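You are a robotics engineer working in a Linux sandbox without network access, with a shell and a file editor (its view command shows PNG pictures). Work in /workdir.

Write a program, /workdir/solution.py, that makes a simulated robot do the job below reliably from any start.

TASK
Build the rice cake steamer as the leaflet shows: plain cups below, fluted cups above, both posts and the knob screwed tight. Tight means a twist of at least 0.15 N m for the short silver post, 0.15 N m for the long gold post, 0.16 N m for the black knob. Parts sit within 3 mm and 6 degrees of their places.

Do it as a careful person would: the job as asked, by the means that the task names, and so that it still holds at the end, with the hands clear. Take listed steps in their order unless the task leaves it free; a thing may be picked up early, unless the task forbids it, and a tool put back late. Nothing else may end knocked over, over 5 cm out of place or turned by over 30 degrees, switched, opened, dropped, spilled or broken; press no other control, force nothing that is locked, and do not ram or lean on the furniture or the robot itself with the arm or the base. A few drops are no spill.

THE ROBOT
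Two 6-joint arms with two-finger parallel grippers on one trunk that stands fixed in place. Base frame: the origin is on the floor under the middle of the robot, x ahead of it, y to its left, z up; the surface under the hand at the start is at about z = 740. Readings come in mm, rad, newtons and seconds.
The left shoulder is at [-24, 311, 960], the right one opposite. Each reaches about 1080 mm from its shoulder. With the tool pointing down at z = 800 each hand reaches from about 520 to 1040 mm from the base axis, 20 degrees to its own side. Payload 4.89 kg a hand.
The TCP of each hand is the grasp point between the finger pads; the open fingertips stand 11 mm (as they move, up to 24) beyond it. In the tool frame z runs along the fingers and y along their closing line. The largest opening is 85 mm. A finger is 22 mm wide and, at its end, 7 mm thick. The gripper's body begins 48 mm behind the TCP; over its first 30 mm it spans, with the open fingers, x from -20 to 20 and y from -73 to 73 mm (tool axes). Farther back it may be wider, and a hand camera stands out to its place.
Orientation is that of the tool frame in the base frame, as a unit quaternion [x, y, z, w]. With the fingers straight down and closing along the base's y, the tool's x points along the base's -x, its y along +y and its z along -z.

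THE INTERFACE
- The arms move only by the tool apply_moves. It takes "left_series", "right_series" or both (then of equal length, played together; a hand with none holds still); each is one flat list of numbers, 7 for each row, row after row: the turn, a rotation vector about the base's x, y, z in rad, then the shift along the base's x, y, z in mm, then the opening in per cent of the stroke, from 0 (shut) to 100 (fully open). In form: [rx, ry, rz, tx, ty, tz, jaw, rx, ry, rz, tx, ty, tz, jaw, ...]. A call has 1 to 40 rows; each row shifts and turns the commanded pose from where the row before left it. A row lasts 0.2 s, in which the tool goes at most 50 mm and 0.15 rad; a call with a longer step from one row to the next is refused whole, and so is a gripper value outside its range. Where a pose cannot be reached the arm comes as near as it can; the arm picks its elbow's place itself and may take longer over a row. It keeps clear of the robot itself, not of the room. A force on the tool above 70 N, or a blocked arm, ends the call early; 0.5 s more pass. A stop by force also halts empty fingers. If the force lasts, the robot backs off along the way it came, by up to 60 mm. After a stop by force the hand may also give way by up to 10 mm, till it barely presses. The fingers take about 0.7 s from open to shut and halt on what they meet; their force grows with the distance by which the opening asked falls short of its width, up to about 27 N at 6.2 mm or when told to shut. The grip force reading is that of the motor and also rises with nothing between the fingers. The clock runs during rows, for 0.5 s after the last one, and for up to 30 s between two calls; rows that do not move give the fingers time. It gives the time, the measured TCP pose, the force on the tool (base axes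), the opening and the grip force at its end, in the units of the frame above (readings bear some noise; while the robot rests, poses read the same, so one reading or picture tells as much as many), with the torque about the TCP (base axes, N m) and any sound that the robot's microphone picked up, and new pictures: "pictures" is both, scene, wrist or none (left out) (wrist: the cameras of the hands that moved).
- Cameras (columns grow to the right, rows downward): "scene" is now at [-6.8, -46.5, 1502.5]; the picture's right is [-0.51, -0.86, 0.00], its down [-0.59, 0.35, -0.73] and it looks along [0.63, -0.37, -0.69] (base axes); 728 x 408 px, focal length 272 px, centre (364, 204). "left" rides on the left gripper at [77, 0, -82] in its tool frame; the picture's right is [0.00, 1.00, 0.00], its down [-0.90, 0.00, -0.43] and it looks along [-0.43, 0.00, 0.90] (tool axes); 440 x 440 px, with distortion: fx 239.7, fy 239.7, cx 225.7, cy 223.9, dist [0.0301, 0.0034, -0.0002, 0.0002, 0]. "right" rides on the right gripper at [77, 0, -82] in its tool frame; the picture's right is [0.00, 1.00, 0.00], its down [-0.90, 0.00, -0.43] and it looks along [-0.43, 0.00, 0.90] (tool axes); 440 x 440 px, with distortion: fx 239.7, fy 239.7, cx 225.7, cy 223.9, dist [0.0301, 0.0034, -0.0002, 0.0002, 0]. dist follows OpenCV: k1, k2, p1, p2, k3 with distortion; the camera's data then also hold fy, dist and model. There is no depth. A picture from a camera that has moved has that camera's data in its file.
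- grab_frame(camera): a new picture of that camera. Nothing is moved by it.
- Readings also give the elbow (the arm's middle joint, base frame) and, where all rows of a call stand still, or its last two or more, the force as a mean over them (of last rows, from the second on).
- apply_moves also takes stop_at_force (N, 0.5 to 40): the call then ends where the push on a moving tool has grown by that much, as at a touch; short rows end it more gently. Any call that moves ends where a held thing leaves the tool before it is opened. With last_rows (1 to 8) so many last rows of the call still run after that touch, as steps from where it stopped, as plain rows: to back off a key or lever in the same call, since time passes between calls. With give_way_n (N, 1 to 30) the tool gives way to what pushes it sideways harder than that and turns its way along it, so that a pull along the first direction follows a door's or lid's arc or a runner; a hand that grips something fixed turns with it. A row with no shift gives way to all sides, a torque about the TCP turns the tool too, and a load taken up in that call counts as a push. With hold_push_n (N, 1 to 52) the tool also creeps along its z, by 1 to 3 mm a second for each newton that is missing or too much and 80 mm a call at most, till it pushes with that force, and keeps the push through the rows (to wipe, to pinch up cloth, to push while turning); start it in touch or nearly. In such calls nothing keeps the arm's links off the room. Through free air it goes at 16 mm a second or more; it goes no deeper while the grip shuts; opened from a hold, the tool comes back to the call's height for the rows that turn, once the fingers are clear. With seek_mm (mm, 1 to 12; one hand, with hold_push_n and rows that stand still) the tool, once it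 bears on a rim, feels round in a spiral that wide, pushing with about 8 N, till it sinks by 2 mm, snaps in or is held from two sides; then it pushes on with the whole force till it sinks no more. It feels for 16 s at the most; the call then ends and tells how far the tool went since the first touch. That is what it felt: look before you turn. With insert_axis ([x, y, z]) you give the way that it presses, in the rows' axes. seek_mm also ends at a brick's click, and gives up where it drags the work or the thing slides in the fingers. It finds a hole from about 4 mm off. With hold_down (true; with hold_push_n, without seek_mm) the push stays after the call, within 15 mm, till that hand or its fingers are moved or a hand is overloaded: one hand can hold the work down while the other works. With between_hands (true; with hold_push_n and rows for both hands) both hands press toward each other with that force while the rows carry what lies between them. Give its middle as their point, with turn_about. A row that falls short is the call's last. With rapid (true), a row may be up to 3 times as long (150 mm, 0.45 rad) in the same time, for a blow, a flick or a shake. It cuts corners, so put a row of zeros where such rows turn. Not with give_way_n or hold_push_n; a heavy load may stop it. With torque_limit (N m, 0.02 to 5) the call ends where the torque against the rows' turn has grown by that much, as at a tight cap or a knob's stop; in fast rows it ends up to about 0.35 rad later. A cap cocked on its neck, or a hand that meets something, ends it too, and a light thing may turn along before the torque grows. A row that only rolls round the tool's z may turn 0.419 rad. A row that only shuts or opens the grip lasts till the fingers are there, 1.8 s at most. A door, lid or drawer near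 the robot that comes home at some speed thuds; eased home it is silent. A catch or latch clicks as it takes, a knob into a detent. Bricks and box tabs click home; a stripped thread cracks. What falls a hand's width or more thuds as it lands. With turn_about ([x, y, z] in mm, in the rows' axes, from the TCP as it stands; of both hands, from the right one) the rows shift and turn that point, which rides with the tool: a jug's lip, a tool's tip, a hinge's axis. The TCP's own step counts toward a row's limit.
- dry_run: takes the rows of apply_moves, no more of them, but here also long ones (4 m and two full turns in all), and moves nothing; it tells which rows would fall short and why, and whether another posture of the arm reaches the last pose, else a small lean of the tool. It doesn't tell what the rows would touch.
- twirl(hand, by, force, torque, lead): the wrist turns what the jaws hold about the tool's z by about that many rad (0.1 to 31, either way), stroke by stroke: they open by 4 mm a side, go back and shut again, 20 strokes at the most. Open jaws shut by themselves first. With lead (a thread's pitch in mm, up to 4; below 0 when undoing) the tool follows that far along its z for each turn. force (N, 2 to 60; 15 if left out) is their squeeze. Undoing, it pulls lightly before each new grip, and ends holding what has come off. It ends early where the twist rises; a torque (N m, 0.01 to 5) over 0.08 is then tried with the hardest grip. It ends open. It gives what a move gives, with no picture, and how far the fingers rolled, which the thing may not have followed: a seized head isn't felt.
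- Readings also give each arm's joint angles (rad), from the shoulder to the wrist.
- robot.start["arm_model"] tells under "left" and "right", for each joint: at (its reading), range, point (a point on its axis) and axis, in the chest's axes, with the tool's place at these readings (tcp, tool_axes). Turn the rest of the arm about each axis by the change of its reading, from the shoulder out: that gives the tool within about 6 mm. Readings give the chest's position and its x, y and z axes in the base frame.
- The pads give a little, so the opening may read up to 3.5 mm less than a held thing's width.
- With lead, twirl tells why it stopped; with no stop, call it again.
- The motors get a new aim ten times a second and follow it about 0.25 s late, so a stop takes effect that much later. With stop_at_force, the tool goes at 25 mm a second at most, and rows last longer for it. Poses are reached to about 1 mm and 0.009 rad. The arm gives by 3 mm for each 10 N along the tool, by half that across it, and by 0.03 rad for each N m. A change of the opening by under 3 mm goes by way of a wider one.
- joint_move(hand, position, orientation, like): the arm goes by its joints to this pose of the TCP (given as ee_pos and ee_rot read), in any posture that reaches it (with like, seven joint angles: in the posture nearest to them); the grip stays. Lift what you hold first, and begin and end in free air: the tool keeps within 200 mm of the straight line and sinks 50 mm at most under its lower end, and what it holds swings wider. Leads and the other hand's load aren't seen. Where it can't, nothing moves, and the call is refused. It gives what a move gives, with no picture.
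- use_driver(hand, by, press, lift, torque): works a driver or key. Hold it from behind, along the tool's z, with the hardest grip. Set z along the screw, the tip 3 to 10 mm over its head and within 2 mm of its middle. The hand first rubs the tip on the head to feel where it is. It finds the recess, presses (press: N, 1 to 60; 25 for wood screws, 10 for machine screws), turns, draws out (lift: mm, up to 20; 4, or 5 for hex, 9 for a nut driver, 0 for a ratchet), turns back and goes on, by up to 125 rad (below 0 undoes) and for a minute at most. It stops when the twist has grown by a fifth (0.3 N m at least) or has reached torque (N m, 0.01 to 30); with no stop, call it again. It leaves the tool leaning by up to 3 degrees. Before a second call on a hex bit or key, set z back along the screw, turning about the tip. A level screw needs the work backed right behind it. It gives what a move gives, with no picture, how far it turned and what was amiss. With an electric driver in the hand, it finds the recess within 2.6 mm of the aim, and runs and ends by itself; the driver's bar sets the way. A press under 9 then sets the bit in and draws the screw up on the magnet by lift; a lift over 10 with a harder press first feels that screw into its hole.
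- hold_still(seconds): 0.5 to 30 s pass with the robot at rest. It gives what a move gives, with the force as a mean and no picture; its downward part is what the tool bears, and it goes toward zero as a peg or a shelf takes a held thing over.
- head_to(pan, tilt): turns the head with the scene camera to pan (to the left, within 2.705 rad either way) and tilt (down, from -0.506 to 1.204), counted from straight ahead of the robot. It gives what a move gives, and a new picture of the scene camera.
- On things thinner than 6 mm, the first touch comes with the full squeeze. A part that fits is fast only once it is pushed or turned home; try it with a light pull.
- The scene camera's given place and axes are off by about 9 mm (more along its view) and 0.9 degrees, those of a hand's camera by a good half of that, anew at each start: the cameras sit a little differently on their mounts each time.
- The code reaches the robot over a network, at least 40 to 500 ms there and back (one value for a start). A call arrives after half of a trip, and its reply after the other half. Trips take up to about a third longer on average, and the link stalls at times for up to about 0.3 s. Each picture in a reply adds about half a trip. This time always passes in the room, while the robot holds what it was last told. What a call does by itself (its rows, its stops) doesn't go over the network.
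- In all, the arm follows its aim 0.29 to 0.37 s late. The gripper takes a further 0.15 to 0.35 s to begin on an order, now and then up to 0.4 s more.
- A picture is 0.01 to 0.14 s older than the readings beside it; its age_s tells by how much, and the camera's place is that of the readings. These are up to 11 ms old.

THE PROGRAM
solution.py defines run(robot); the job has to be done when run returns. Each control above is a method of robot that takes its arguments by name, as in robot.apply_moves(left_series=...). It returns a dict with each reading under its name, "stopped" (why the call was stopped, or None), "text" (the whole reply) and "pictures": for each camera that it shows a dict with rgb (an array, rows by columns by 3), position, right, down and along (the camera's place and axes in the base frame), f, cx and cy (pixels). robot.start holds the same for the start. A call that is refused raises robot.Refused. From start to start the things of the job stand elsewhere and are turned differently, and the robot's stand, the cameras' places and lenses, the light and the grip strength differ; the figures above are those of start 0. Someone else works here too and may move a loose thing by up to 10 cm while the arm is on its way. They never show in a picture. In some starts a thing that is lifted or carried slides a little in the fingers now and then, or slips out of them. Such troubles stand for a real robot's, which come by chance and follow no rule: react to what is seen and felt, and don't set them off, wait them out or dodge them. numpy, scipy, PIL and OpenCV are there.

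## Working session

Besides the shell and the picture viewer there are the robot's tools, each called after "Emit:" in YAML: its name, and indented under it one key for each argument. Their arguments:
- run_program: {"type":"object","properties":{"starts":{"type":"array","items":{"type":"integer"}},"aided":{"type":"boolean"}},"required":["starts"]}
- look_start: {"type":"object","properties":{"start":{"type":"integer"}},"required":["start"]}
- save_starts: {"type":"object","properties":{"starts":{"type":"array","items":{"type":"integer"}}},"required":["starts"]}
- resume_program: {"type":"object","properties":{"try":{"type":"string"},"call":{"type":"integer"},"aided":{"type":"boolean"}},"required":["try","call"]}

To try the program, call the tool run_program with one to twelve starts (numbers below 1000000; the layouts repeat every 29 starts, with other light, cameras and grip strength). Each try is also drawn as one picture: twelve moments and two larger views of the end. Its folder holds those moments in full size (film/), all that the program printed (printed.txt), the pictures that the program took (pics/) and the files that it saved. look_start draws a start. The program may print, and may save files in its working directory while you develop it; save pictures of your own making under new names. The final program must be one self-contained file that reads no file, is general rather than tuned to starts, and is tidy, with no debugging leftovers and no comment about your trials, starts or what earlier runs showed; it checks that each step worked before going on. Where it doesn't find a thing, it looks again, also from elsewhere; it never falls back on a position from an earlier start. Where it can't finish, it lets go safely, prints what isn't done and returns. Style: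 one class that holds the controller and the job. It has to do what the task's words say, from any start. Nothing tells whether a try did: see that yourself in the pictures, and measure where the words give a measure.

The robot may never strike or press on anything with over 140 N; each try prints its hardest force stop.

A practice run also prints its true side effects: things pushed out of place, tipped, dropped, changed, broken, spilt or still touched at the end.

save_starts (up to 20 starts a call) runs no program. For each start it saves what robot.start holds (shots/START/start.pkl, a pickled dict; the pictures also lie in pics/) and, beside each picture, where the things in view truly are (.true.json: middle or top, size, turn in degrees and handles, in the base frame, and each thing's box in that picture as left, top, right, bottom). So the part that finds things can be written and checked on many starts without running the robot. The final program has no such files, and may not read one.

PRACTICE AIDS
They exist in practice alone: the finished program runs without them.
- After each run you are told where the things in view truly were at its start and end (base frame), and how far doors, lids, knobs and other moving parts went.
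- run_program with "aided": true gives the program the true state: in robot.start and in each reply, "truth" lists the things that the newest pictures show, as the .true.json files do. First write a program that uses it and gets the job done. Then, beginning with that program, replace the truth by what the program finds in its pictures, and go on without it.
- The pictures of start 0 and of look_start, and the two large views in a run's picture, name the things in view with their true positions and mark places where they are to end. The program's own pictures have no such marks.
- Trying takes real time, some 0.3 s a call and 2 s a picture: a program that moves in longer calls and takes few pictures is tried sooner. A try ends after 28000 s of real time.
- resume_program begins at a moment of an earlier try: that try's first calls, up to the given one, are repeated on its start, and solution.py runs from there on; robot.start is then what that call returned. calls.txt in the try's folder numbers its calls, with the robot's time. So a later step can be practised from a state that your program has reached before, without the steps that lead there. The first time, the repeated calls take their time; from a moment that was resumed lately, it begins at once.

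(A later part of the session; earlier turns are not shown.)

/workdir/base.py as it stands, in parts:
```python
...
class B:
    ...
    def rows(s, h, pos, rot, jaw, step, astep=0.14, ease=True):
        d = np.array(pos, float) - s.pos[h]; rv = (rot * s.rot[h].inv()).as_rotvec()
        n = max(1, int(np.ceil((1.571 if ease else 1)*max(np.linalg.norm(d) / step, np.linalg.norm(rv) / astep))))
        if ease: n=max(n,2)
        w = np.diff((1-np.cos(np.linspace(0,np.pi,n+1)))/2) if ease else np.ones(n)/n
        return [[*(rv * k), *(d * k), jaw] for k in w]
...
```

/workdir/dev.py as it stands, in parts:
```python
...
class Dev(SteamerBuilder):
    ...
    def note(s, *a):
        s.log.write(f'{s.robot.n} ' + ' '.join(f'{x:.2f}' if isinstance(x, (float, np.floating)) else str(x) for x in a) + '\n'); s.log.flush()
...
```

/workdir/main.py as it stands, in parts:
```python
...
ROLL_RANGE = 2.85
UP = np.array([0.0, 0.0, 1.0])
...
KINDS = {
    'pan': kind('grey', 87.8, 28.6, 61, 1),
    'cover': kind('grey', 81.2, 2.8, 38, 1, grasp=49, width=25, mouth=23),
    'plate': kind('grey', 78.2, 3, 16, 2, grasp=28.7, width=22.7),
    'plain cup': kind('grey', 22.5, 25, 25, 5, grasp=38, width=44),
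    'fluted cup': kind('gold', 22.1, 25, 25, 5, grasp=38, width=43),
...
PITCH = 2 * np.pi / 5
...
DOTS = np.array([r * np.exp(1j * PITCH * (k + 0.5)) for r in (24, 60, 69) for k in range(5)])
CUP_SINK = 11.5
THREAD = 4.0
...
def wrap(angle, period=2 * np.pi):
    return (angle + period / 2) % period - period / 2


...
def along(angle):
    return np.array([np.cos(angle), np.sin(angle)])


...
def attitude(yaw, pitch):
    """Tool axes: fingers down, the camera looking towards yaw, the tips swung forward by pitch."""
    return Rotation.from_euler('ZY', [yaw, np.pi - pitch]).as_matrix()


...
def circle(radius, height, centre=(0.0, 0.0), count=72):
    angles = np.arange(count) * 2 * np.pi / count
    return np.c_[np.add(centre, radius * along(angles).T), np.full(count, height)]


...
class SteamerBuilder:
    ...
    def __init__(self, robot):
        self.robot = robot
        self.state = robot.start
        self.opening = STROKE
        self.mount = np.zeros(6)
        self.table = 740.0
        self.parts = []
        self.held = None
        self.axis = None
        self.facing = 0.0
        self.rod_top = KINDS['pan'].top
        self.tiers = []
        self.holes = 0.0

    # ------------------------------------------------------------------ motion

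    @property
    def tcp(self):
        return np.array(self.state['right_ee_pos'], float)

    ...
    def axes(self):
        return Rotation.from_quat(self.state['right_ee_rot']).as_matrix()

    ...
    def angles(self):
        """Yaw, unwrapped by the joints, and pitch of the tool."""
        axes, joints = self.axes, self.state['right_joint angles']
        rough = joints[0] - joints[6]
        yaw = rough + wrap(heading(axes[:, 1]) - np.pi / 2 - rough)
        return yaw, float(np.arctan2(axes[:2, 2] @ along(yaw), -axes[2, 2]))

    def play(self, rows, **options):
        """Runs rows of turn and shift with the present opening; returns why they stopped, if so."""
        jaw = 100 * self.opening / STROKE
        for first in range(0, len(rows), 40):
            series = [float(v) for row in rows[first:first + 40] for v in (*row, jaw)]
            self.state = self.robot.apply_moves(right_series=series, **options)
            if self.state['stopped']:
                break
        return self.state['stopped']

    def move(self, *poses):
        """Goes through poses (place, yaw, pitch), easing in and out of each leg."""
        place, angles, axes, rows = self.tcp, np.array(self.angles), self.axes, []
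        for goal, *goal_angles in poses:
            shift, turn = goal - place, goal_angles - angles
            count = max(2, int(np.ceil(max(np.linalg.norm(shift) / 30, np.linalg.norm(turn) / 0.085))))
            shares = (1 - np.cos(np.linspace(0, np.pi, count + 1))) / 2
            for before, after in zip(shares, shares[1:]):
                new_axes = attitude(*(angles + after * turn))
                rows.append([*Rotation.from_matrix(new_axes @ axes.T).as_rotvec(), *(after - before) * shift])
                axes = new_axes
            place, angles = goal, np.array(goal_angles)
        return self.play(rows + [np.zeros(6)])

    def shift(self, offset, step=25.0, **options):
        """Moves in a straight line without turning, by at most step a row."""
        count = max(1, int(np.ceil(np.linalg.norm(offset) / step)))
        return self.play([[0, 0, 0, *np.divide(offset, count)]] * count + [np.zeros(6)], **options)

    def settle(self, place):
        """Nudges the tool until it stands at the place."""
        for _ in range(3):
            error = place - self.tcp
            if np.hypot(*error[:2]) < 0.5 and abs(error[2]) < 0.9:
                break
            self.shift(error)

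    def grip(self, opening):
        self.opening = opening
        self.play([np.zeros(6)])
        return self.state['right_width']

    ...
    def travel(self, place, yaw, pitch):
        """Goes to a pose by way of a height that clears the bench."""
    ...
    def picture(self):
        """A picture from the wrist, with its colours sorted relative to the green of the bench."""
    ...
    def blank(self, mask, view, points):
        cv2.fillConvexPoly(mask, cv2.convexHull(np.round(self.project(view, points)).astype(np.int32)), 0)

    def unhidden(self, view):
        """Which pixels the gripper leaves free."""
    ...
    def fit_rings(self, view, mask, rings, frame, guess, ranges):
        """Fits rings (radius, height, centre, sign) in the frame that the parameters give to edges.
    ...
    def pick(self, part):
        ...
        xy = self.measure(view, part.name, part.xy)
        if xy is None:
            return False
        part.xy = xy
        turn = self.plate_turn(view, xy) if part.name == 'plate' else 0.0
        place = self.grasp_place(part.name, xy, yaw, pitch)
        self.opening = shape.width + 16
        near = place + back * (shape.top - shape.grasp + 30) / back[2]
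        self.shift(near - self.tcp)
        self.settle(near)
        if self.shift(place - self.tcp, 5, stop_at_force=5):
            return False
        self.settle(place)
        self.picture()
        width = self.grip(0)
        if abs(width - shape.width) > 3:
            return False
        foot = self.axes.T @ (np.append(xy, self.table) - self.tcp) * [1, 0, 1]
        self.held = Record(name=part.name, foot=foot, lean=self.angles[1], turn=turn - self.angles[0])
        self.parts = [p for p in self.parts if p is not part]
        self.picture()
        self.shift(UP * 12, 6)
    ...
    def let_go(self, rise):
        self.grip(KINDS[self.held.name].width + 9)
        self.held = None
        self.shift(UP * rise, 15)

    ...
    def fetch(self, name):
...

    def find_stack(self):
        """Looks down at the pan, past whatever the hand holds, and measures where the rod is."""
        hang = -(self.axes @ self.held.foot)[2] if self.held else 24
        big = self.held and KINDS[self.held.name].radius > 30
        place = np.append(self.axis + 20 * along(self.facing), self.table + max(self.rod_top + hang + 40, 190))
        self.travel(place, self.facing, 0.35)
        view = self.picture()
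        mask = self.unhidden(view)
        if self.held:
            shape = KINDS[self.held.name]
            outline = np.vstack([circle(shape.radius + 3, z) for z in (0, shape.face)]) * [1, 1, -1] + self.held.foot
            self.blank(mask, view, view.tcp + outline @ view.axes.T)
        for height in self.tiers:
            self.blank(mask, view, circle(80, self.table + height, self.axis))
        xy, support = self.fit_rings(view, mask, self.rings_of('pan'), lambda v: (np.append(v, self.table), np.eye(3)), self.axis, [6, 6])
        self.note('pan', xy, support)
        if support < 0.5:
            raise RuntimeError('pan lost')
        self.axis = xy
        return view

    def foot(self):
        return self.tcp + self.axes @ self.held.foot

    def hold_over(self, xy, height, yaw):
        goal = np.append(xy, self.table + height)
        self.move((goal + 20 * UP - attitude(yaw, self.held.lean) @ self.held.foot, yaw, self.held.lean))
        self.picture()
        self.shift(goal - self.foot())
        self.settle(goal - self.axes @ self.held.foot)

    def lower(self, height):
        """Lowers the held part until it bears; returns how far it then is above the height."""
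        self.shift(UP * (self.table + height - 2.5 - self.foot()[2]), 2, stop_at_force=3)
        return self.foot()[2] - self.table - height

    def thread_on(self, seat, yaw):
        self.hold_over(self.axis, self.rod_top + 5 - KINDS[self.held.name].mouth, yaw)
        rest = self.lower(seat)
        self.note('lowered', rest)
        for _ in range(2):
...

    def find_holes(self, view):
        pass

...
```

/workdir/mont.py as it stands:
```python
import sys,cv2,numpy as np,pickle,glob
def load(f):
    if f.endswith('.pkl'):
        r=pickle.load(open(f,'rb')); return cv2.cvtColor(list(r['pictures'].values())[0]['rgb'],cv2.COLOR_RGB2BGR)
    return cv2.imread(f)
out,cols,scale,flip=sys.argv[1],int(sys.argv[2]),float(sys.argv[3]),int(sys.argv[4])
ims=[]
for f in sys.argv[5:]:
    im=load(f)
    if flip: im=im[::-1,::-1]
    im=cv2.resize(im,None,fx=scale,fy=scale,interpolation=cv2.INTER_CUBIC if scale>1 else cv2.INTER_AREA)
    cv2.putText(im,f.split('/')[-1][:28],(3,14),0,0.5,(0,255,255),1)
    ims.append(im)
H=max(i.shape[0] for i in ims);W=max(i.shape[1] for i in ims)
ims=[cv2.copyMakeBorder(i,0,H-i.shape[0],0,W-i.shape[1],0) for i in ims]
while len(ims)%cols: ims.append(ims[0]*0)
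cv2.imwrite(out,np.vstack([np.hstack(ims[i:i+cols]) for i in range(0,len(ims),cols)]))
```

```bash
cd /workdir && grep -v '^  #' runs/014_start0/log.txt | cut -c1-170; grep '^  #' runs/014_start0/log.txt | sed -n 48,100p | cut -c1-260
```

```text
23 calib True 740.04 [  0.4   5.9 -11.1] [2.4 3.6 0.6]
23 chart [('pan', 782, -478, 0.98), ('cover', 640, -624, 0.99), ('plate', 934, -348, 0.96), ('plate', 892, -122, 0.81), ('plain cup', 484, -476, 0.99), ('plain cup', 374,
25 measure spacer [ 652. -254.] [ 652.7 -254.9] [653.0, -255.0, 752.0]
33   inhand pick spacer err [-0.3  0.4  0. ] tilt 0 pitch 0.05
36   inhand find_stack spacer err [ 0.1 -0.3 -0.6] tilt 20 pitch 20.01
36 pan [ 782.9 -477.3] 1.00
38   inhand hold_over spacer err [-0.3  0.2 -0.3] tilt 0 pitch 0.14
41 lowered -0.00
42   inhand thread_on spacer err [-0.1  0.2  0. ] tilt 0 pitch 0.25
46 measure plate [ 934. -346.] [ 933.5 -346.5] [933.0, -346.0, 748.0]
54   inhand pick plate err [-0.2  0.1  0. ] tilt 0 pitch -0.03
57   inhand find_stack plate err [ 0.  -0.3  0.6] tilt 20 pitch 19.75
57 pan [ 782.4 -476.9] 1.00
59   inhand hold_over plate err [-0.1 -0.   0.6] tilt 0 pitch 0.11
62 lowered 0.40
63   inhand thread_on plate err [1.1 0.1 0.4] tilt 0 pitch 0.25
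67 measure silver post [ 792. -248.] [ 791.6 -247.2] [791.0, -247.0, 771.0]
74   inhand pick silver post err [ 0.4  0.1 -0.5] tilt 0 pitch 0.25
77   inhand find_stack silver post err [ 0.6  0.2 -0.2] tilt 19 pitch 19.69
77 pan [ 782.8 -477.6] 0.85
79   inhand hold_over silver post err [-0.2 -0.2  0. ] tilt 0 pitch 0.39
84 lowered 7.90
85 seek -0.80
86   inhand thread_on silver post err [-0.1  0.  -0.3] tilt 0 pitch 0.25
87 stroke 2.53 3.00
91 stroke 7.79 -0.60
95 stroke 13.02 -5.60
99 stroke 18.26 -8.30
103 stroke 23.50 -16.20
107 stroke 28.73 -16.10
111 stroke 33.96 -16.20
115 stroke 39.19 -16.20
119 stroke 44.42 -16.10
123 stroke 49.66 -16.20
127 stroke 54.89 -16.10
131 stroke 60.13 -15.90
138 measure plain cup [ 608. -462.] [ 607.7 -461.9] [608.0, -462.0, 753.0]
149   inhand pick plain cup err [ 0.2  0.1 -0.5] tilt 0 pitch 0.08
152   inhand find_stack plain cup err [ 0.1 -0.4 -0.5] tilt 20 pitch 19.97
152 pan [ 789.1 -476. ] 1.00
152 holes 3.01
154   inhand hold_over plain cup err [0.1 0.5 0.1] tilt 1 pitch 0.20
159 cup -3.90
160   inhand fill plain cup err [ 0.2 -0.  -0.9] tilt 1 pitch 0.09
165 measure plain cup [ 590. -328.] [ 589.3 -328.9] [589.0, -329.0, 753.0]
174   inhand pick plain cup err [ 0.2  0.1 -0.5] tilt 0 pitch -0.05
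177   inhand find_stack plain cup err [ 0.2  0.4 -0.4] tilt 20 pitch 20.42
177 pan [ 789.8 -476.1] 1.00
177 holes 0.00
179   inhand hold_over plain cup err [ 0.1 -0.5 -0.9] tilt 0 pitch -0.23
183 cup -3.70
184   inhand fill plain cup err [-0.3 -0.  -0.7] tilt 0 pitch -0.23
189 measure plain cup [ 484. -476.] [ 483.1 -476.1] [483.0, -476.0, 753.0]
199   inhand pick plain cup err [ 0.1 -0.1 -0.5] tilt 0 pitch -0.02
202   inhand find_stack plain cup err [-0.4  0.2 -0.8] tilt 20 pitch 19.84
202 pan [ 789.8 -476.8] 0.97
202 holes 1.00
204   inhand hold_over plain cup err [-5.3  0.6 -1.4] tilt 24 pitch 0.44
209 cup 5.20
210   inhand fill plain cup err [-5.1  0.9 -1.7] tilt 25 pitch 0.45
215 measure plain cup [ 422. -534.] [ 421.3 -533.5] [421.0, -534.0, 753.0]
226   inhand pick plain cup err [ 0.1  0.3 -0.5] tilt 0 pitch -0.28
229   inhand find_stack plain cup err [-0.2  0.4 -0.8] tilt 20 pitch 19.85
229 pan [ 789.7 -476.9] 0.98
229 holes -1.00
231   inhand hold_over plain cup err [-0.5 -0.4 -0.8] tilt 0 pitch -0.07
234 cup -2.30
235   inhand fill plain cup err [-0.  -0.3 -0.3] tilt 0 pitch -0.07
240 measure plain cup [ 376. -614.] [ 375.  -614.5] [375.0, -615.0, 753.0]
251   inhand pick plain cup err [ 0.4  0.4 -0.5] tilt 0 pitch -0.19
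254   inhand find_stack plain cup err [-0.2  0.6 -0.8] tilt 21 pitch 20.28
254 pan [ 789.7 -477.2] 0.98
254 holes -1.00
256   inhand hold_over plain cup err [ 0.  -0.  -0.6] tilt 0 pitch -0.23
261 cup -2.70
262   inhand fill plain cup err [-0.4  0.3 -0.7] tilt 0 pitch -0.23
267 measure plate [ 892. -120.] [ 892.  -120.5] [892.0, -121.0, 748.0]
275   inhand pick plate err [0.2 0.3 0. ] tilt 0 pitch 0.09
278   inhand find_stack plate err [ 0.6 -0.2  0.2] tilt 20 pitch 19.74
278 pan [ 790.3 -477.4] 1.00
280   inhand hold_over plate err [-0.4  0.4  0.7] tilt 0 pitch 0.44
285 lowered 1.80
286   inhand thread_on plate err [ 0.  -0.1 -0.2] tilt 0 pitch 0.44
290 measure gold post [ 758. -212.] [ 758.3 -212.3] [758.0, -212.0, 776.0]
298   inhand pick gold post err [0.1 0.6 0. ] tilt 0 pitch -0.03
301   inhand find_stack gold post err [ 0.6  0.1 -0.4] tilt 20 pitch 20.04
301 pan [ 790.3 -477.4] 0.00
  #73 t=117.6 grip<pick rows=1  p=[791.7, -247.5, 771.7] F=[-0.2, -0.8, -0.3] Tz=-0.02 w=21.9 g=26.7 q7=0.604 
  #75 t=119.0 shift<pick rows=3  p=[792.4, -246.5, 783.2] F=[-1.1, 0.7, -0.5] Tz=-0.01 w=21.9 g=27.5 q7=0.604 
  #76 t=122.3 move<travel rows=13  p=[798.8, -488.7, 931.3] F=[0.0, -0.5, -0.7] Tz=0.02 w=21.9 g=26.7 q7=0.286 
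  #78 t=124.2 move<hold_over rows=5  p=[782.4, -478.0, 856.2] F=[-0.3, -0.3, 0.7] Tz=-0.02 w=21.9 g=26.9 q7=0.286 
  #80 t=125.3 shift<hold_over rows=2  p=[783.3, -478.1, 837.8] F=[-0.1, 0.5, -0.5] Tz=0.0 w=21.9 g=27.1 q7=0.286 
  #81 t=126.4 shift<settle rows=2  p=[782.8, -477.0, 837.6] F=[-0.1, -0.6, -0.3] Tz=-0.03 w=21.9 g=26.7 q7=0.288 
  #82 t=127.5 shift<settle rows=2  p=[782.8, -477.1, 837.5] F=[0.2, -1.1, -0.8] Tz=0.03 w=21.9 g=27.0 q7=0.288 
  #83 t=128.6 shift<settle rows=2  p=[783.7, -477.8, 838.2] F=[0.5, 0.6, -0.2] Tz=0.03 w=21.9 g=26.8 q7=0.288 
  #84 t=130.3 shift<lower rows=10 {'stop_at_force': 3} p=[783.4, -478.0, 831.6] F=[-0.4, 0.9, -0.3] Tz=-0.03 w=21.9 g=27.1 q7=0.286 ["stopped in row 6 (right hand): the force on the tool changed by as much as was asked; the commanded pose now lies on the row's
  #85 t=148.2 thread_on<screw_on rows=3 {'hold_push_n': 7, 'seek_mm': 3} p=[785.3, -475.2, 822.9] F=[-2.5, 1.7, 6.4] Tz=0.07 w=21.9 g=26.4 q7=0.302 ['the right tool went since the first touch: [1.4, 3.0, -0.4]']
  #87 t=150.8 roll<screw_on rows=9 {'hold_push_n': 8, 'torque_limit': 0.2} p=[785.8, -475.4, 822.7] F=[-3.7, 1.5, 8.4] Tz=0.0 w=21.9 g=26.5 q7=2.833 
  #88 t=152.9 grip<screw_on rows=1  p=[785.8, -475.4, 822.7] F=[0.0, -0.6, 0.5] Tz=0.02 w=31.9 g=0.1 q7=2.833 
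  #89 t=156.2 roll<screw_on rows=13  p=[786.7, -476.4, 819.5] F=[-0.2, 0.1, 0.3] Tz=0.01 w=31.9 g=0.0 q7=-2.409 
  #90 t=157.7 grip<screw_on rows=1  p=[786.6, -476.4, 819.8] F=[0.0, -0.4, 0.2] Tz=0.04 w=21.6 g=26.9 q7=-2.407 
  #91 t=161.9 roll<screw_on rows=18 {'hold_push_n': 8, 'torque_limit': 0.2} p=[788.0, -475.7, 819.1] F=[2.8, 0.9, 7.8] Tz=-0.01 w=21.6 g=27.2 q7=2.854 
  #92 t=163.7 grip<screw_on rows=1  p=[788.0, -475.7, 819.1] F=[-0.4, 0.6, 0.4] Tz=0.02 w=31.5 g=0.1 q7=2.854 
  #93 t=166.9 roll<screw_on rows=13  p=[787.3, -475.1, 815.0] F=[0.2, 0.3, 0.2] Tz=-0.02 w=31.5 g=0.0 q7=-2.384 
  #94 t=168.2 grip<screw_on rows=1  p=[788.1, -475.8, 815.0] F=[1.4, -0.1, -1.1] Tz=-0.01 w=21.5 g=26.3 q7=-2.384 
  #95 t=172.5 roll<screw_on rows=18 {'hold_push_n': 8, 'torque_limit': 0.2} p=[788.1, -475.4, 814.1] F=[0.3, 2.8, 7.9] Tz=-0.01 w=21.5 g=27.0 q7=2.847 
  #96 t=174.2 grip<screw_on rows=1  p=[788.1, -475.3, 814.1] F=[0.1, -0.1, 0.4] Tz=-0.01 w=32.0 g=0.0 q7=2.848 
  #97 t=177.6 roll<screw_on rows=13  p=[787.6, -476.0, 810.4] F=[-0.5, -1.0, -0.1] Tz=-0.05 w=32.0 g=0.1 q7=-2.389 
  #98 t=178.9 grip<screw_on rows=1  p=[787.6, -476.1, 811.6] F=[-0.2, -0.1, 3.1] Tz=-0.04 w=21.7 g=26.8 q7=-2.389 
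  #99 t=184.8 roll<screw_on rows=18 {'hold_push_n': 8, 'torque_limit': 0.2} p=[787.6, -475.6, 811.4] F=[0.3, 1.9, 7.4] Tz=0.08 w=21.7 g=26.8 q7=2.854 
  #100 t=186.5 grip<screw_on rows=1  p=[787.5, -475.7, 811.3] F=[-0.5, 0.6, 0.8] Tz=0.0 w=31.6 g=0.1 q7=2.854 
  #101 t=189.8 roll<screw_on rows=13  p=[787.8, -475.4, 807.0] F=[0.2, 0.4, 0.8] Tz=-0.05 w=31.6 g=0.0 q7=-2.388 
  #102 t=191.3 grip<screw_on rows=1  p=[787.8, -475.4, 807.0] F=[0.3, -0.2, -0.4] Tz=-0.04 w=23.5 g=26.8 q7=-2.386 
  #103 t=195.6 roll<screw_on rows=18 {'hold_push_n': 8, 'torque_limit': 0.2} p=[788.1, -475.6, 803.5] F=[-1.4, 0.1, 8.1] Tz=0.08 w=21.9 g=26.6 q7=2.861 
  #104 t=197.7 grip<screw_on rows=1  p=[787.9, -475.7, 803.5] F=[-0.2, 0.2, -0.9] Tz=0.0 w=31.5 g=0.0 q7=2.868 
  #105 t=201.0 roll<screw_on rows=13  p=[788.3, -475.7, 804.1] F=[-0.6, -0.3, 8.1] Tz=0.0 w=31.5 g=0.1 q7=-2.384 
  #106 t=202.4 grip<screw_on rows=1  p=[788.6, -475.7, 804.2] F=[-1.5, 0.0, 7.9] Tz=-0.01 w=23.5 g=26.5 q7=-2.388 
  #107 t=206.7 roll<screw_on rows=18 {'hold_push_n': 8, 'torque_limit': 0.2} p=[788.4, -475.9, 803.6] F=[-1.8, 0.1, 7.2] Tz=0.06 w=23.5 g=26.9 q7=2.85 
  #108 t=208.6 grip<screw_on rows=1  p=[788.4, -475.9, 803.6] F=[-0.8, -0.3, 0.5] Tz=0.01 w=32.2 g=0.0 q7=2.848 
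  #109 t=211.9 roll<screw_on rows=13  p=[788.6, -475.8, 804.2] F=[-1.8, 0.0, 10.7] Tz=-0.05 w=32.2 g=0.1 q7=-2.381 
  #110 t=213.2 grip<screw_on rows=1  p=[788.6, -475.9, 804.3] F=[-1.6, -0.9, 9.4] Tz=-0.02 w=23.9 g=27.1 q7=-2.381 
  #111 t=217.5 roll<screw_on rows=18 {'hold_push_n': 8, 'torque_limit': 0.2} p=[789.1, -475.8, 803.5] F=[-0.6, -0.2, 10.2] Tz=0.07 w=22.3 g=26.9 q7=2.848 
  #112 t=219.2 grip<screw_on rows=1  p=[789.0, -475.8, 803.6] F=[0.3, -1.3, -1.1] Tz=0.04 w=31.4 g=0.2 q7=2.848 
  #113 t=222.5 roll<screw_on rows=13  p=[788.9, -475.9, 804.2] F=[-0.1, -1.3, 9.4] Tz=-0.02 w=31.4 g=0.0 q7=-2.388 
  #114 t=224.0 grip<screw_on rows=1  p=[788.8, -475.8, 804.2] F=[-1.0, 0.4, 10.0] Tz=-0.02 w=23.5 g=26.6 q7=-2.388 
  #115 t=228.2 roll<screw_on rows=18 {'hold_push_n': 8, 'torque_limit': 0.2} p=[788.6, -475.5, 803.5] F=[1.1, -1.8, 7.5] Tz=0.04 w=23.5 g=26.9 q7=2.848 
  #116 t=229.9 grip<screw_on rows=1  p=[788.5, -475.5, 803.5] F=[-1.0, -0.1, 0.4] Tz=-0.02 w=32.4 g=0.1 q7=2.852 
  #117 t=233.2 roll<screw_on rows=13  p=[788.9, -475.6, 804.2] F=[-1.0, 0.8, 9.6] Tz=-0.04 w=32.4 g=0.1 q7=-2.386 
  #118 t=234.5 grip<screw_on rows=1  p=[788.9, -475.9, 804.2] F=[0.4, 0.9, 7.9] Tz=-0.02 w=23.6 g=27.0 q7=-2.386 
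  #119 t=238.8 roll<screw_on rows=18 {'hold_push_n': 8, 'torque_limit': 0.2} p=[789.2, -475.6, 803.6] F=[-0.3, 2.6, 8.5] Tz=0.05 w=22.2 g=26.6 q7=2.847 
  #120 t=240.5 grip<screw_on rows=1  p=[789.1, -475.7, 803.6] F=[0.6, -1.0, -0.8] Tz=0.0 w=31.5 g=0.0 q7=2.848 
  #121 t=243.8 roll<screw_on rows=13  p=[789.3, -476.0, 804.2] F=[-0.4, 3.2, 10.5] Tz=0.0 w=31.5 g=0.0 q7=-2.388 
  #122 t=245.1 grip<screw_on rows=1  p=[789.1, -475.9, 804.2] F=[1.0, 2.2, 9.4] Tz=0.02 w=23.5 g=26.5 q7=-2.389 
  #123 t=249.3 roll<screw_on rows=18 {'hold_push_n': 8, 'torque_limit': 0.2} p=[789.4, -476.4, 803.5] F=[-1.7, 0.2, 8.1] Tz=0.02 w=23.5 g=26.9 q7=2.85 
  #124 t=251.1 grip<screw_on rows=1  p=[789.4, -476.4, 803.5] F=[-0.1, -0.1, -0.4] Tz=-0.01 w=32.0 g=0.1 q7=2.85 
  #125 t=254.3 roll<screw_on rows=13  p=[789.1, -476.6, 804.2] F=[0.0, -0.7, 10.5] Tz=-0.02 w=32.0 g=0.2 q7=-2.384 
  #126 t=255.6 grip<screw_on rows=1  p=[789.3, -476.6, 804.3] F=[0.6, -0.8, 10.0] Tz=0.01 w=23.8 g=26.8 q7=-2.386 
  #127 t=259.9 roll<screw_on rows=18 {'hold_push_n': 8, 'torque_limit': 0.2} p=[789.4, -476.2, 803.6] F=[1.0, -0.7, 7.7] Tz=0.01 w=22.1 g=27.3 q7=2.848 
  #128 t=261.6 grip<screw_on rows=1  p=[789.3, -476.2, 803.6] F=[0.9, -0.3, -0.1] Tz=0.01 w=31.6 g=0.0 q7=2.847 
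  #129 t=264.9 roll<screw_on rows=13  p=[789.2, -476.3, 803.9] F=[-0.7, 1.1, 9.3] Tz=-0.01 w=31.6 g=0.1 q7=-2.388 
```

View /workdir/runs/014_start0/film.png

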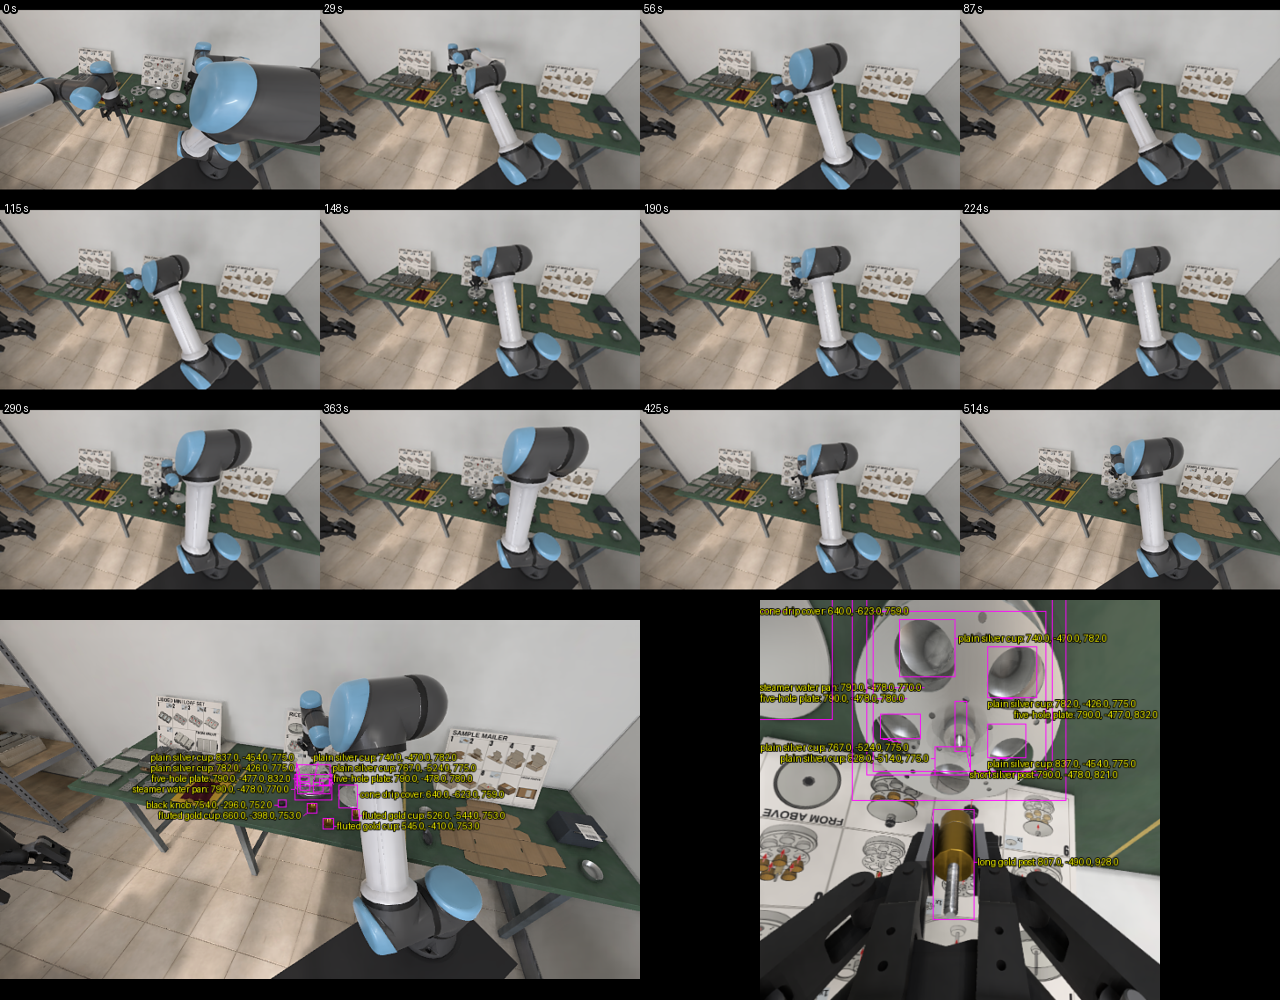

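```bash
cd /workdir && sed -i "s/r=pickle.load(open(f,'rb')); return cv2.cvtColor(list(r\['pictures'\].values())\[0\]\['rgb'\]/r=pickle.load(open(f,'rb')); return cv2.cvtColor((r.get('shot') or list(r['pictures'].values())[0])['rgb']/" mont.py && cd runs/014_start0 && python3 ../../mont.py /tmp/m.png 4 1.05 1 v0033* v0038* v0057* v0059* v0074* v0079* v0152* v0154* v0199* v0202* v0204* v0210* v0229* v0278* v0280* v0298*; grep -E '^  #(40|41|6[12]|15[89]|18[23]|20[3-9]|28[45]) ' log.txt | cut -c1-220
```

```text
  #40 t=68.0 shift<settle rows=2  p=[782.6, -476.9, 836.1] F=[0.6, -0.1, 0.4] Tz=0.02 w=19.4 g=26.7 q7=0.286 
  #41 t=74.6 shift<lower rows=32 {'stop_at_force': 3} p=[781.7, -477.0, 777.7] F=[0.5, -0.4, 0.5] Tz=-0.03 w=19.4 g=26.2 q7=0.286 ["stopped in row 30 (right hand): the force on the tool changed by as much as was asked; t
  #61 t=98.5 shift<settle rows=2  p=[782.0, -477.1, 833.5] F=[-0.1, 0.3, -0.4] Tz=-0.03 w=23.3 g=26.5 q7=0.286 
  #62 t=102.9 shift<lower rows=19 {'stop_at_force': 3} p=[782.9, -477.7, 800.7] F=[0.2, -0.3, -0.3] Tz=-0.01 w=21.8 g=27.0 q7=0.284 ["stopped in row 19 (right hand): the force on the tool changed by as much as was asked;
  #158 t=314.9 shift<settle rows=2  p=[834.8, -450.1, 830.6] F=[-0.3, -0.4, -0.1] Tz=-0.03 w=44.1 g=26.9 q7=-0.735 
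  #159 t=319.0 shift<lower rows=17 {'stop_at_force': 3} p=[836.1, -449.5, 797.3] F=[-1.6, -1.6, 0.3] Tz=0.03 w=44.1 g=26.3 q7=-0.733 
  #182 t=347.7 shift<settle rows=2  p=[779.0, -425.4, 830.3] F=[-0.6, -0.3, 0.1] Tz=0.03 w=43.4 g=26.6 q7=1.168 
  #183 t=351.8 shift<lower rows=17 {'stop_at_force': 3} p=[777.9, -426.5, 797.4] F=[-0.4, 0.4, -0.9] Tz=-0.02 w=43.4 g=26.4 q7=1.166 
  #203 t=378.0 move<hold_over rows=8  p=[737.8, -473.3, 852.3] F=[-0.1, -1.0, 0.3] Tz=0.02 w=44.5 g=26.9 q7=-0.195 
  #205 t=379.2 shift<hold_over rows=2  p=[736.7, -473.7, 831.4] F=[-0.2, 0.3, 0.9] Tz=-0.01 w=44.5 g=26.2 q7=-0.195 
  #206 t=380.3 shift<settle rows=2  p=[738.5, -472.5, 830.3] F=[-0.4, -0.2, -0.1] Tz=0.02 w=44.5 g=26.9 q7=-0.194 
  #207 t=381.4 shift<settle rows=2  p=[739.1, -471.6, 831.5] F=[0.3, 0.7, 0.3] Tz=0.01 w=44.5 g=26.4 q7=-0.192 
  #208 t=382.4 shift<settle rows=2  p=[738.1, -473.4, 832.2] F=[0.1, -0.3, -0.4] Tz=0.01 w=44.5 g=26.7 q7=-0.194 
  #209 t=386.0 shift<lower rows=18 {'stop_at_force': 3} p=[737.0, -471.6, 807.0] F=[-0.3, -0.9, 1.0] Tz=0.02 w=44.5 g=26.7 q7=-0.192 ["stopped in row 15 (right hand): the force on the tool changed by as much as was asked
  #284 t=488.2 shift<settle rows=2  p=[789.8, -477.7, 883.4] F=[-0.3, -0.4, -0.8] Tz=-0.01 w=24.2 g=27.1 q7=0.206 
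  #285 t=492.5 shift<lower rows=20 {'stop_at_force': 3} p=[789.8, -476.7, 851.7] F=[0.7, -0.2, -0.5] Tz=-0.03 w=24.2 g=26.9 q7=0.208 ["stopped in row 19 (right hand): the force on the tool changed by as much as was asked
```

View /tmp/m.png

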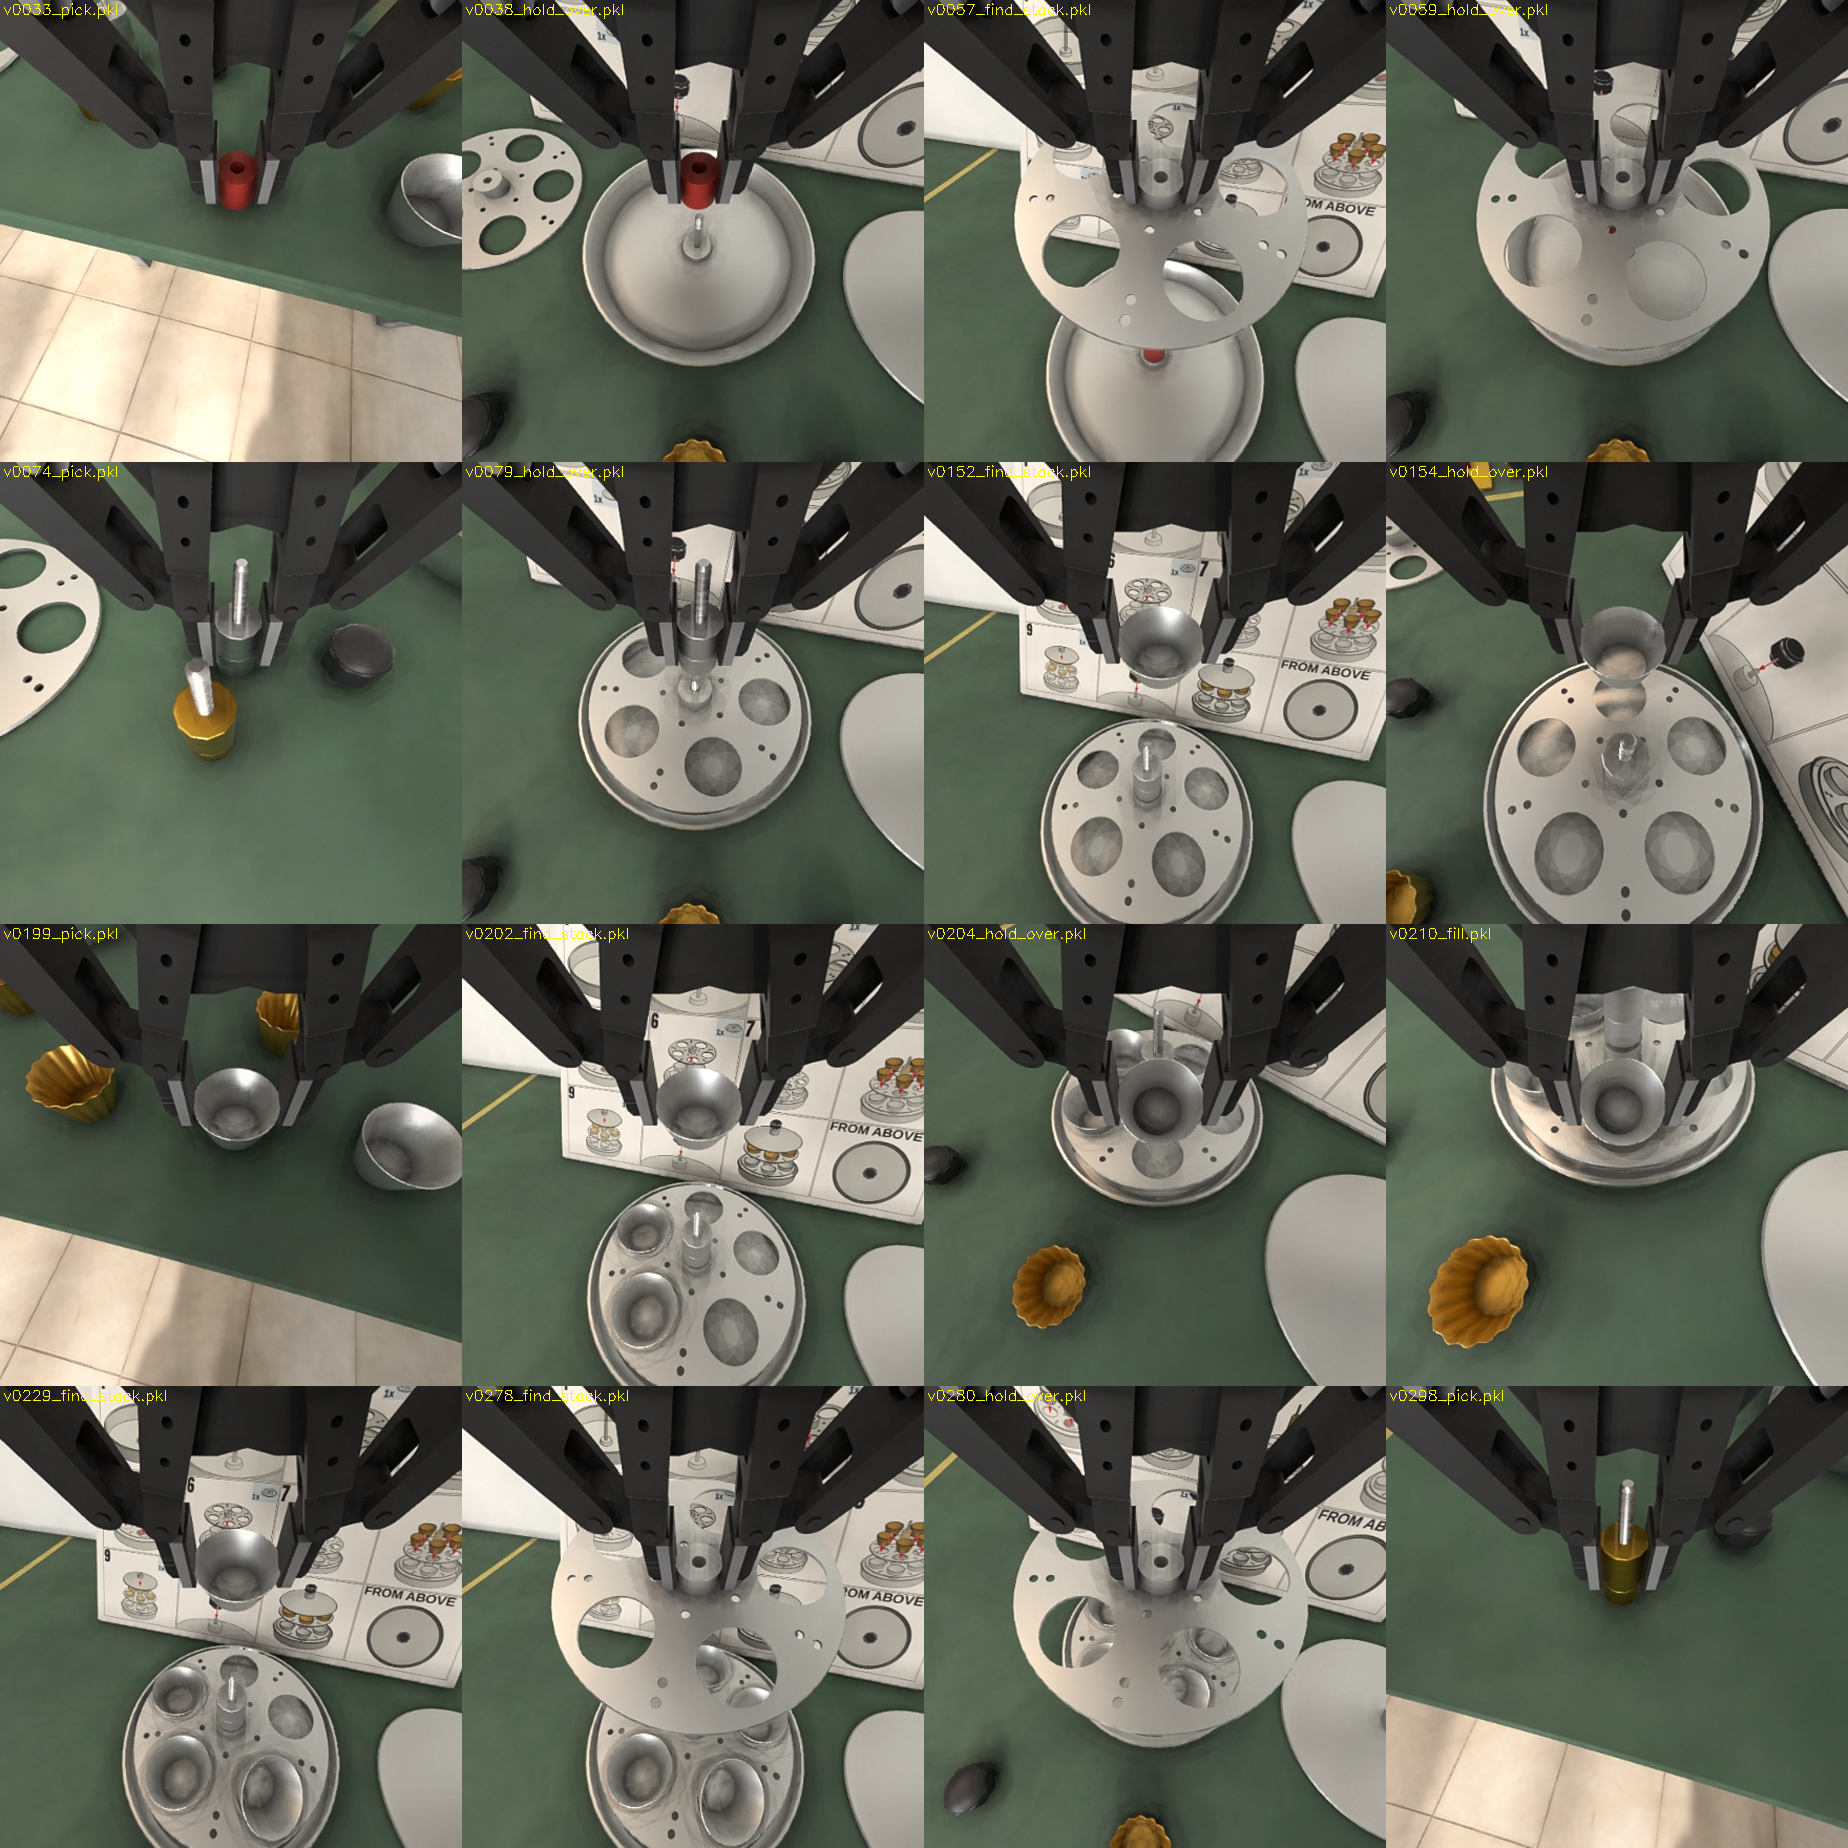

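```bash
cd /workdir && grep -m1 'commanded pose' runs/014_start0/log.txt | tail -c 200; python3 - <<'E'
import re
s=open('main.py').read()
a=s.index("    def find_stack(self):"); b=s.index("    def find_holes(self, view):")
s=s[:a]+'''    def find_stack(self):
        """Looks down at the pan, past whatever the hand holds, and measures where the rod is."""
        hang = -(self.axes @ self.held.foot)[2] if self.held else 24
        place = np.append(self.axis + 20 * along(self.facing), self.table + max(self.rod_top + hang + 45, 190))
        self.travel(place, self.facing, 0.35)
        view = self.picture()
        mask = self.unhidden(view)
        if self.held:
            shape = KINDS[self.held.name]
            outline = np.vstack([circle(shape.radius + 3, z) for z in (0, shape.face)]) * [1, 1, -1] + self.held.foot
            self.blank(mask, view, view.tcp + outline @ view.axes.T)
        xy, support = self.fit_rings(view, mask, [(*self.disc, (0, 0), 1)], lambda v: (np.append(v, self.table), np.eye(3)), self.axis, [8, 8])
        self.note('pan', xy, support)
        if support < 0.4:
            raise RuntimeError('pan lost')
        self.axis = xy
        return view

    def foot(self):
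        return self.tcp + self.axes @ self.held.foot

    def hold_over(self, xy, height, yaw):
        goal = np.append(xy, self.table + height) - attitude(yaw, self.held.lean) @ self.held.foot
        self.move((np.append(goal[:2], self.tcp[2]), yaw, self.held.lean), (goal + 12 * UP, yaw, self.held.lean))
        self.picture()
        self.settle(np.append(xy, self.table + height) - self.axes @ self.held.foot)

    def lower(self, height):
        """Lowers the held part until it bears; returns how far it then is above the height."""
        self.shift(UP * (self.table + height - 2.5 - self.foot()[2]), 2, stop_at_force=3)
        return self.foot()[2] - self.table - height

    def thread_on(self, seat, yaw):
        self.hold_over(self.axis, self.rod_top + 5 - KINDS[self.held.name].mouth, yaw)
        rest = self.lower(seat)
        self.note('lowered', rest)
        for options in ({}, {'seek_mm': 3}, {'seek_mm': 5}):
            if rest > 3:
                self.play([np.zeros(6)] * 3, hold_push_n=7, **options)
                rest = self.foot()[2] - self.table - seat
                self.note('push', options, rest)
        self.picture()
        return rest < 3.5

    def slide_on(self, name, seat):
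        self.fetch(name)
        self.find_stack()
        yaw = self.facing
        if name == 'plate' and self.tiers:
            yaw += wrap(self.holes - self.held.turn - yaw, PITCH)
        if not self.thread_on(seat, yaw):
            raise RuntimeError('not seated')
        if name == 'cover' or self.tiers:
            self.disc = (KINDS[name].radius, seat + KINDS[name].face)
        if name == 'plate':
            self.holes = self.angles[0] + self.held.turn
            self.tiers.append(seat + 3)
        self.let_go(self.table + self.rod_top + 35 - self.tcp[2])

    def roll(self, angle, step, rise=0.0, **options):
        count = max(1, int(np.ceil(abs(angle) / step)))
        return self.play([[0, 0, angle / count, 0, 0, rise / count]] * count, **options)

    def screw_on(self, name, seat):
        self.fetch(name)
        self.find_stack()
        if not self.thread_on(seat + THREAD, self.facing):
            raise RuntimeError('not on the thread')
        shape = KINDS[name]
        facet = np.pi / 4 if name == 'knob' else np.pi / 6
        total = 0.0
        for stroke in range(9):
            before = self.angles[0]
            stopped = self.roll(self.state['right_joint angles'][6] - ROLL_RANGE, 0.2, hold_push_n=6, torque_limit=0.1)
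            total += before - self.angles[0]
            self.note('stroke', total, self.foot()[2] - self.table - seat, stopped)
            if stopped:
                break
            height = self.table + seat + shape.grasp + max(0, THREAD - total / (2 * np.pi))
            self.grip(shape.width + 10)
            self.roll(facet * int((self.state['right_joint angles'][6] + ROLL_RANGE) / facet), 0.41, height - self.aim[2])
            self.grip(0)
        self.grip(shape.width + 10)
        self.roll(facet * int((self.state['right_joint angles'][6] - 0.5) / facet), 0.41, self.table + seat + shape.grasp - self.aim[2])
        self.grip(0)
        for _ in range(10):
            self.roll(-0.05, 0.05, hold_push_n=9, hold_down=True)
            self.note('twist', self.angles[0], self.state['right_wrist_torque'][2], self.state['right_width'], self.tcp[2])
            if self.state['right_wrist_torque'][2] > 0.24:
                break
        self.rod_top = seat + KINDS[name].top
        self.let_go(self.table + self.rod_top + 35 - self.tcp[2])

'''+s[b:]
s=s.replace("        self.holes = 0.0\n","        self.holes = 0.0\n        self.disc = (KINDS['pan'].radius, KINDS['pan'].face)\n        self.aim = self.tcp\n        self.doubt = 1.0\n")
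s=s.replace("CUP_SINK = 11.5","CUP_SINK = 12.5")
s=s.replace('''            self.state = self.robot.apply_moves(right_series=series, **options)
            if self.state['stopped']:
                break
''','''            self.state = self.robot.apply_moves(right_series=series, **options)
            self.aim = self.aim + np.sum(rows[first:first + 40], 0)[3:]
            unloaded = self.tcp - 0.3 * UP * self.state['right_wrist_force'][2] * ('hold_push_n' in options)
            if self.state['stopped'] or 'hold_push_n' in options or np.linalg.norm(unloaded - self.aim) > 4:
                self.aim, self.doubt = unloaded, 1.0
            elif np.abs(rows).max() > 0:
                self.doubt = max(0.25, self.doubt / (1 + self.doubt))
                self.aim += self.doubt * (unloaded - self.aim)
            if self.state['stopped']:
                break
''')
s=s.replace("place, angles, axes, rows = self.tcp, np.array","place, angles, axes, rows = self.aim, np.array")
a=s.index("    def settle(self, place):"); b=s.index("    def grip(self")
s=s[:a]+'''    def settle(self, place):
        """Brings the tool to a place nearby, and once more if it stops short of it."""
        self.shift(place - self.aim, 6)
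        if np.linalg.norm(place - self.tcp) > 1.6:
            self.shift(place - self.aim, 6)

'''+s[b:]
s=s.replace('''        self.shift(near - self.tcp)
        self.settle(near)
        if self.shift(place - self.tcp, 5, stop_at_force=5):
            return False
        self.settle(place)
''','''        self.move((near, yaw, pitch))
        if self.shift(place - self.aim, 5, stop_at_force=5):
            return False
        self.note('at', self.tcp - place, self.aim - place)
''')
open('main.py','w').write(s)
E
cat main.py dev.py > solution.py
```

```text
5] Tz=-0.03 w=19.4 g=26.2 q7=0.286 ["stopped in row 30 (right hand): the force on the tool changed by as much as was asked; the commanded pose now lies on the row's line, as far along as the tool g"]
```

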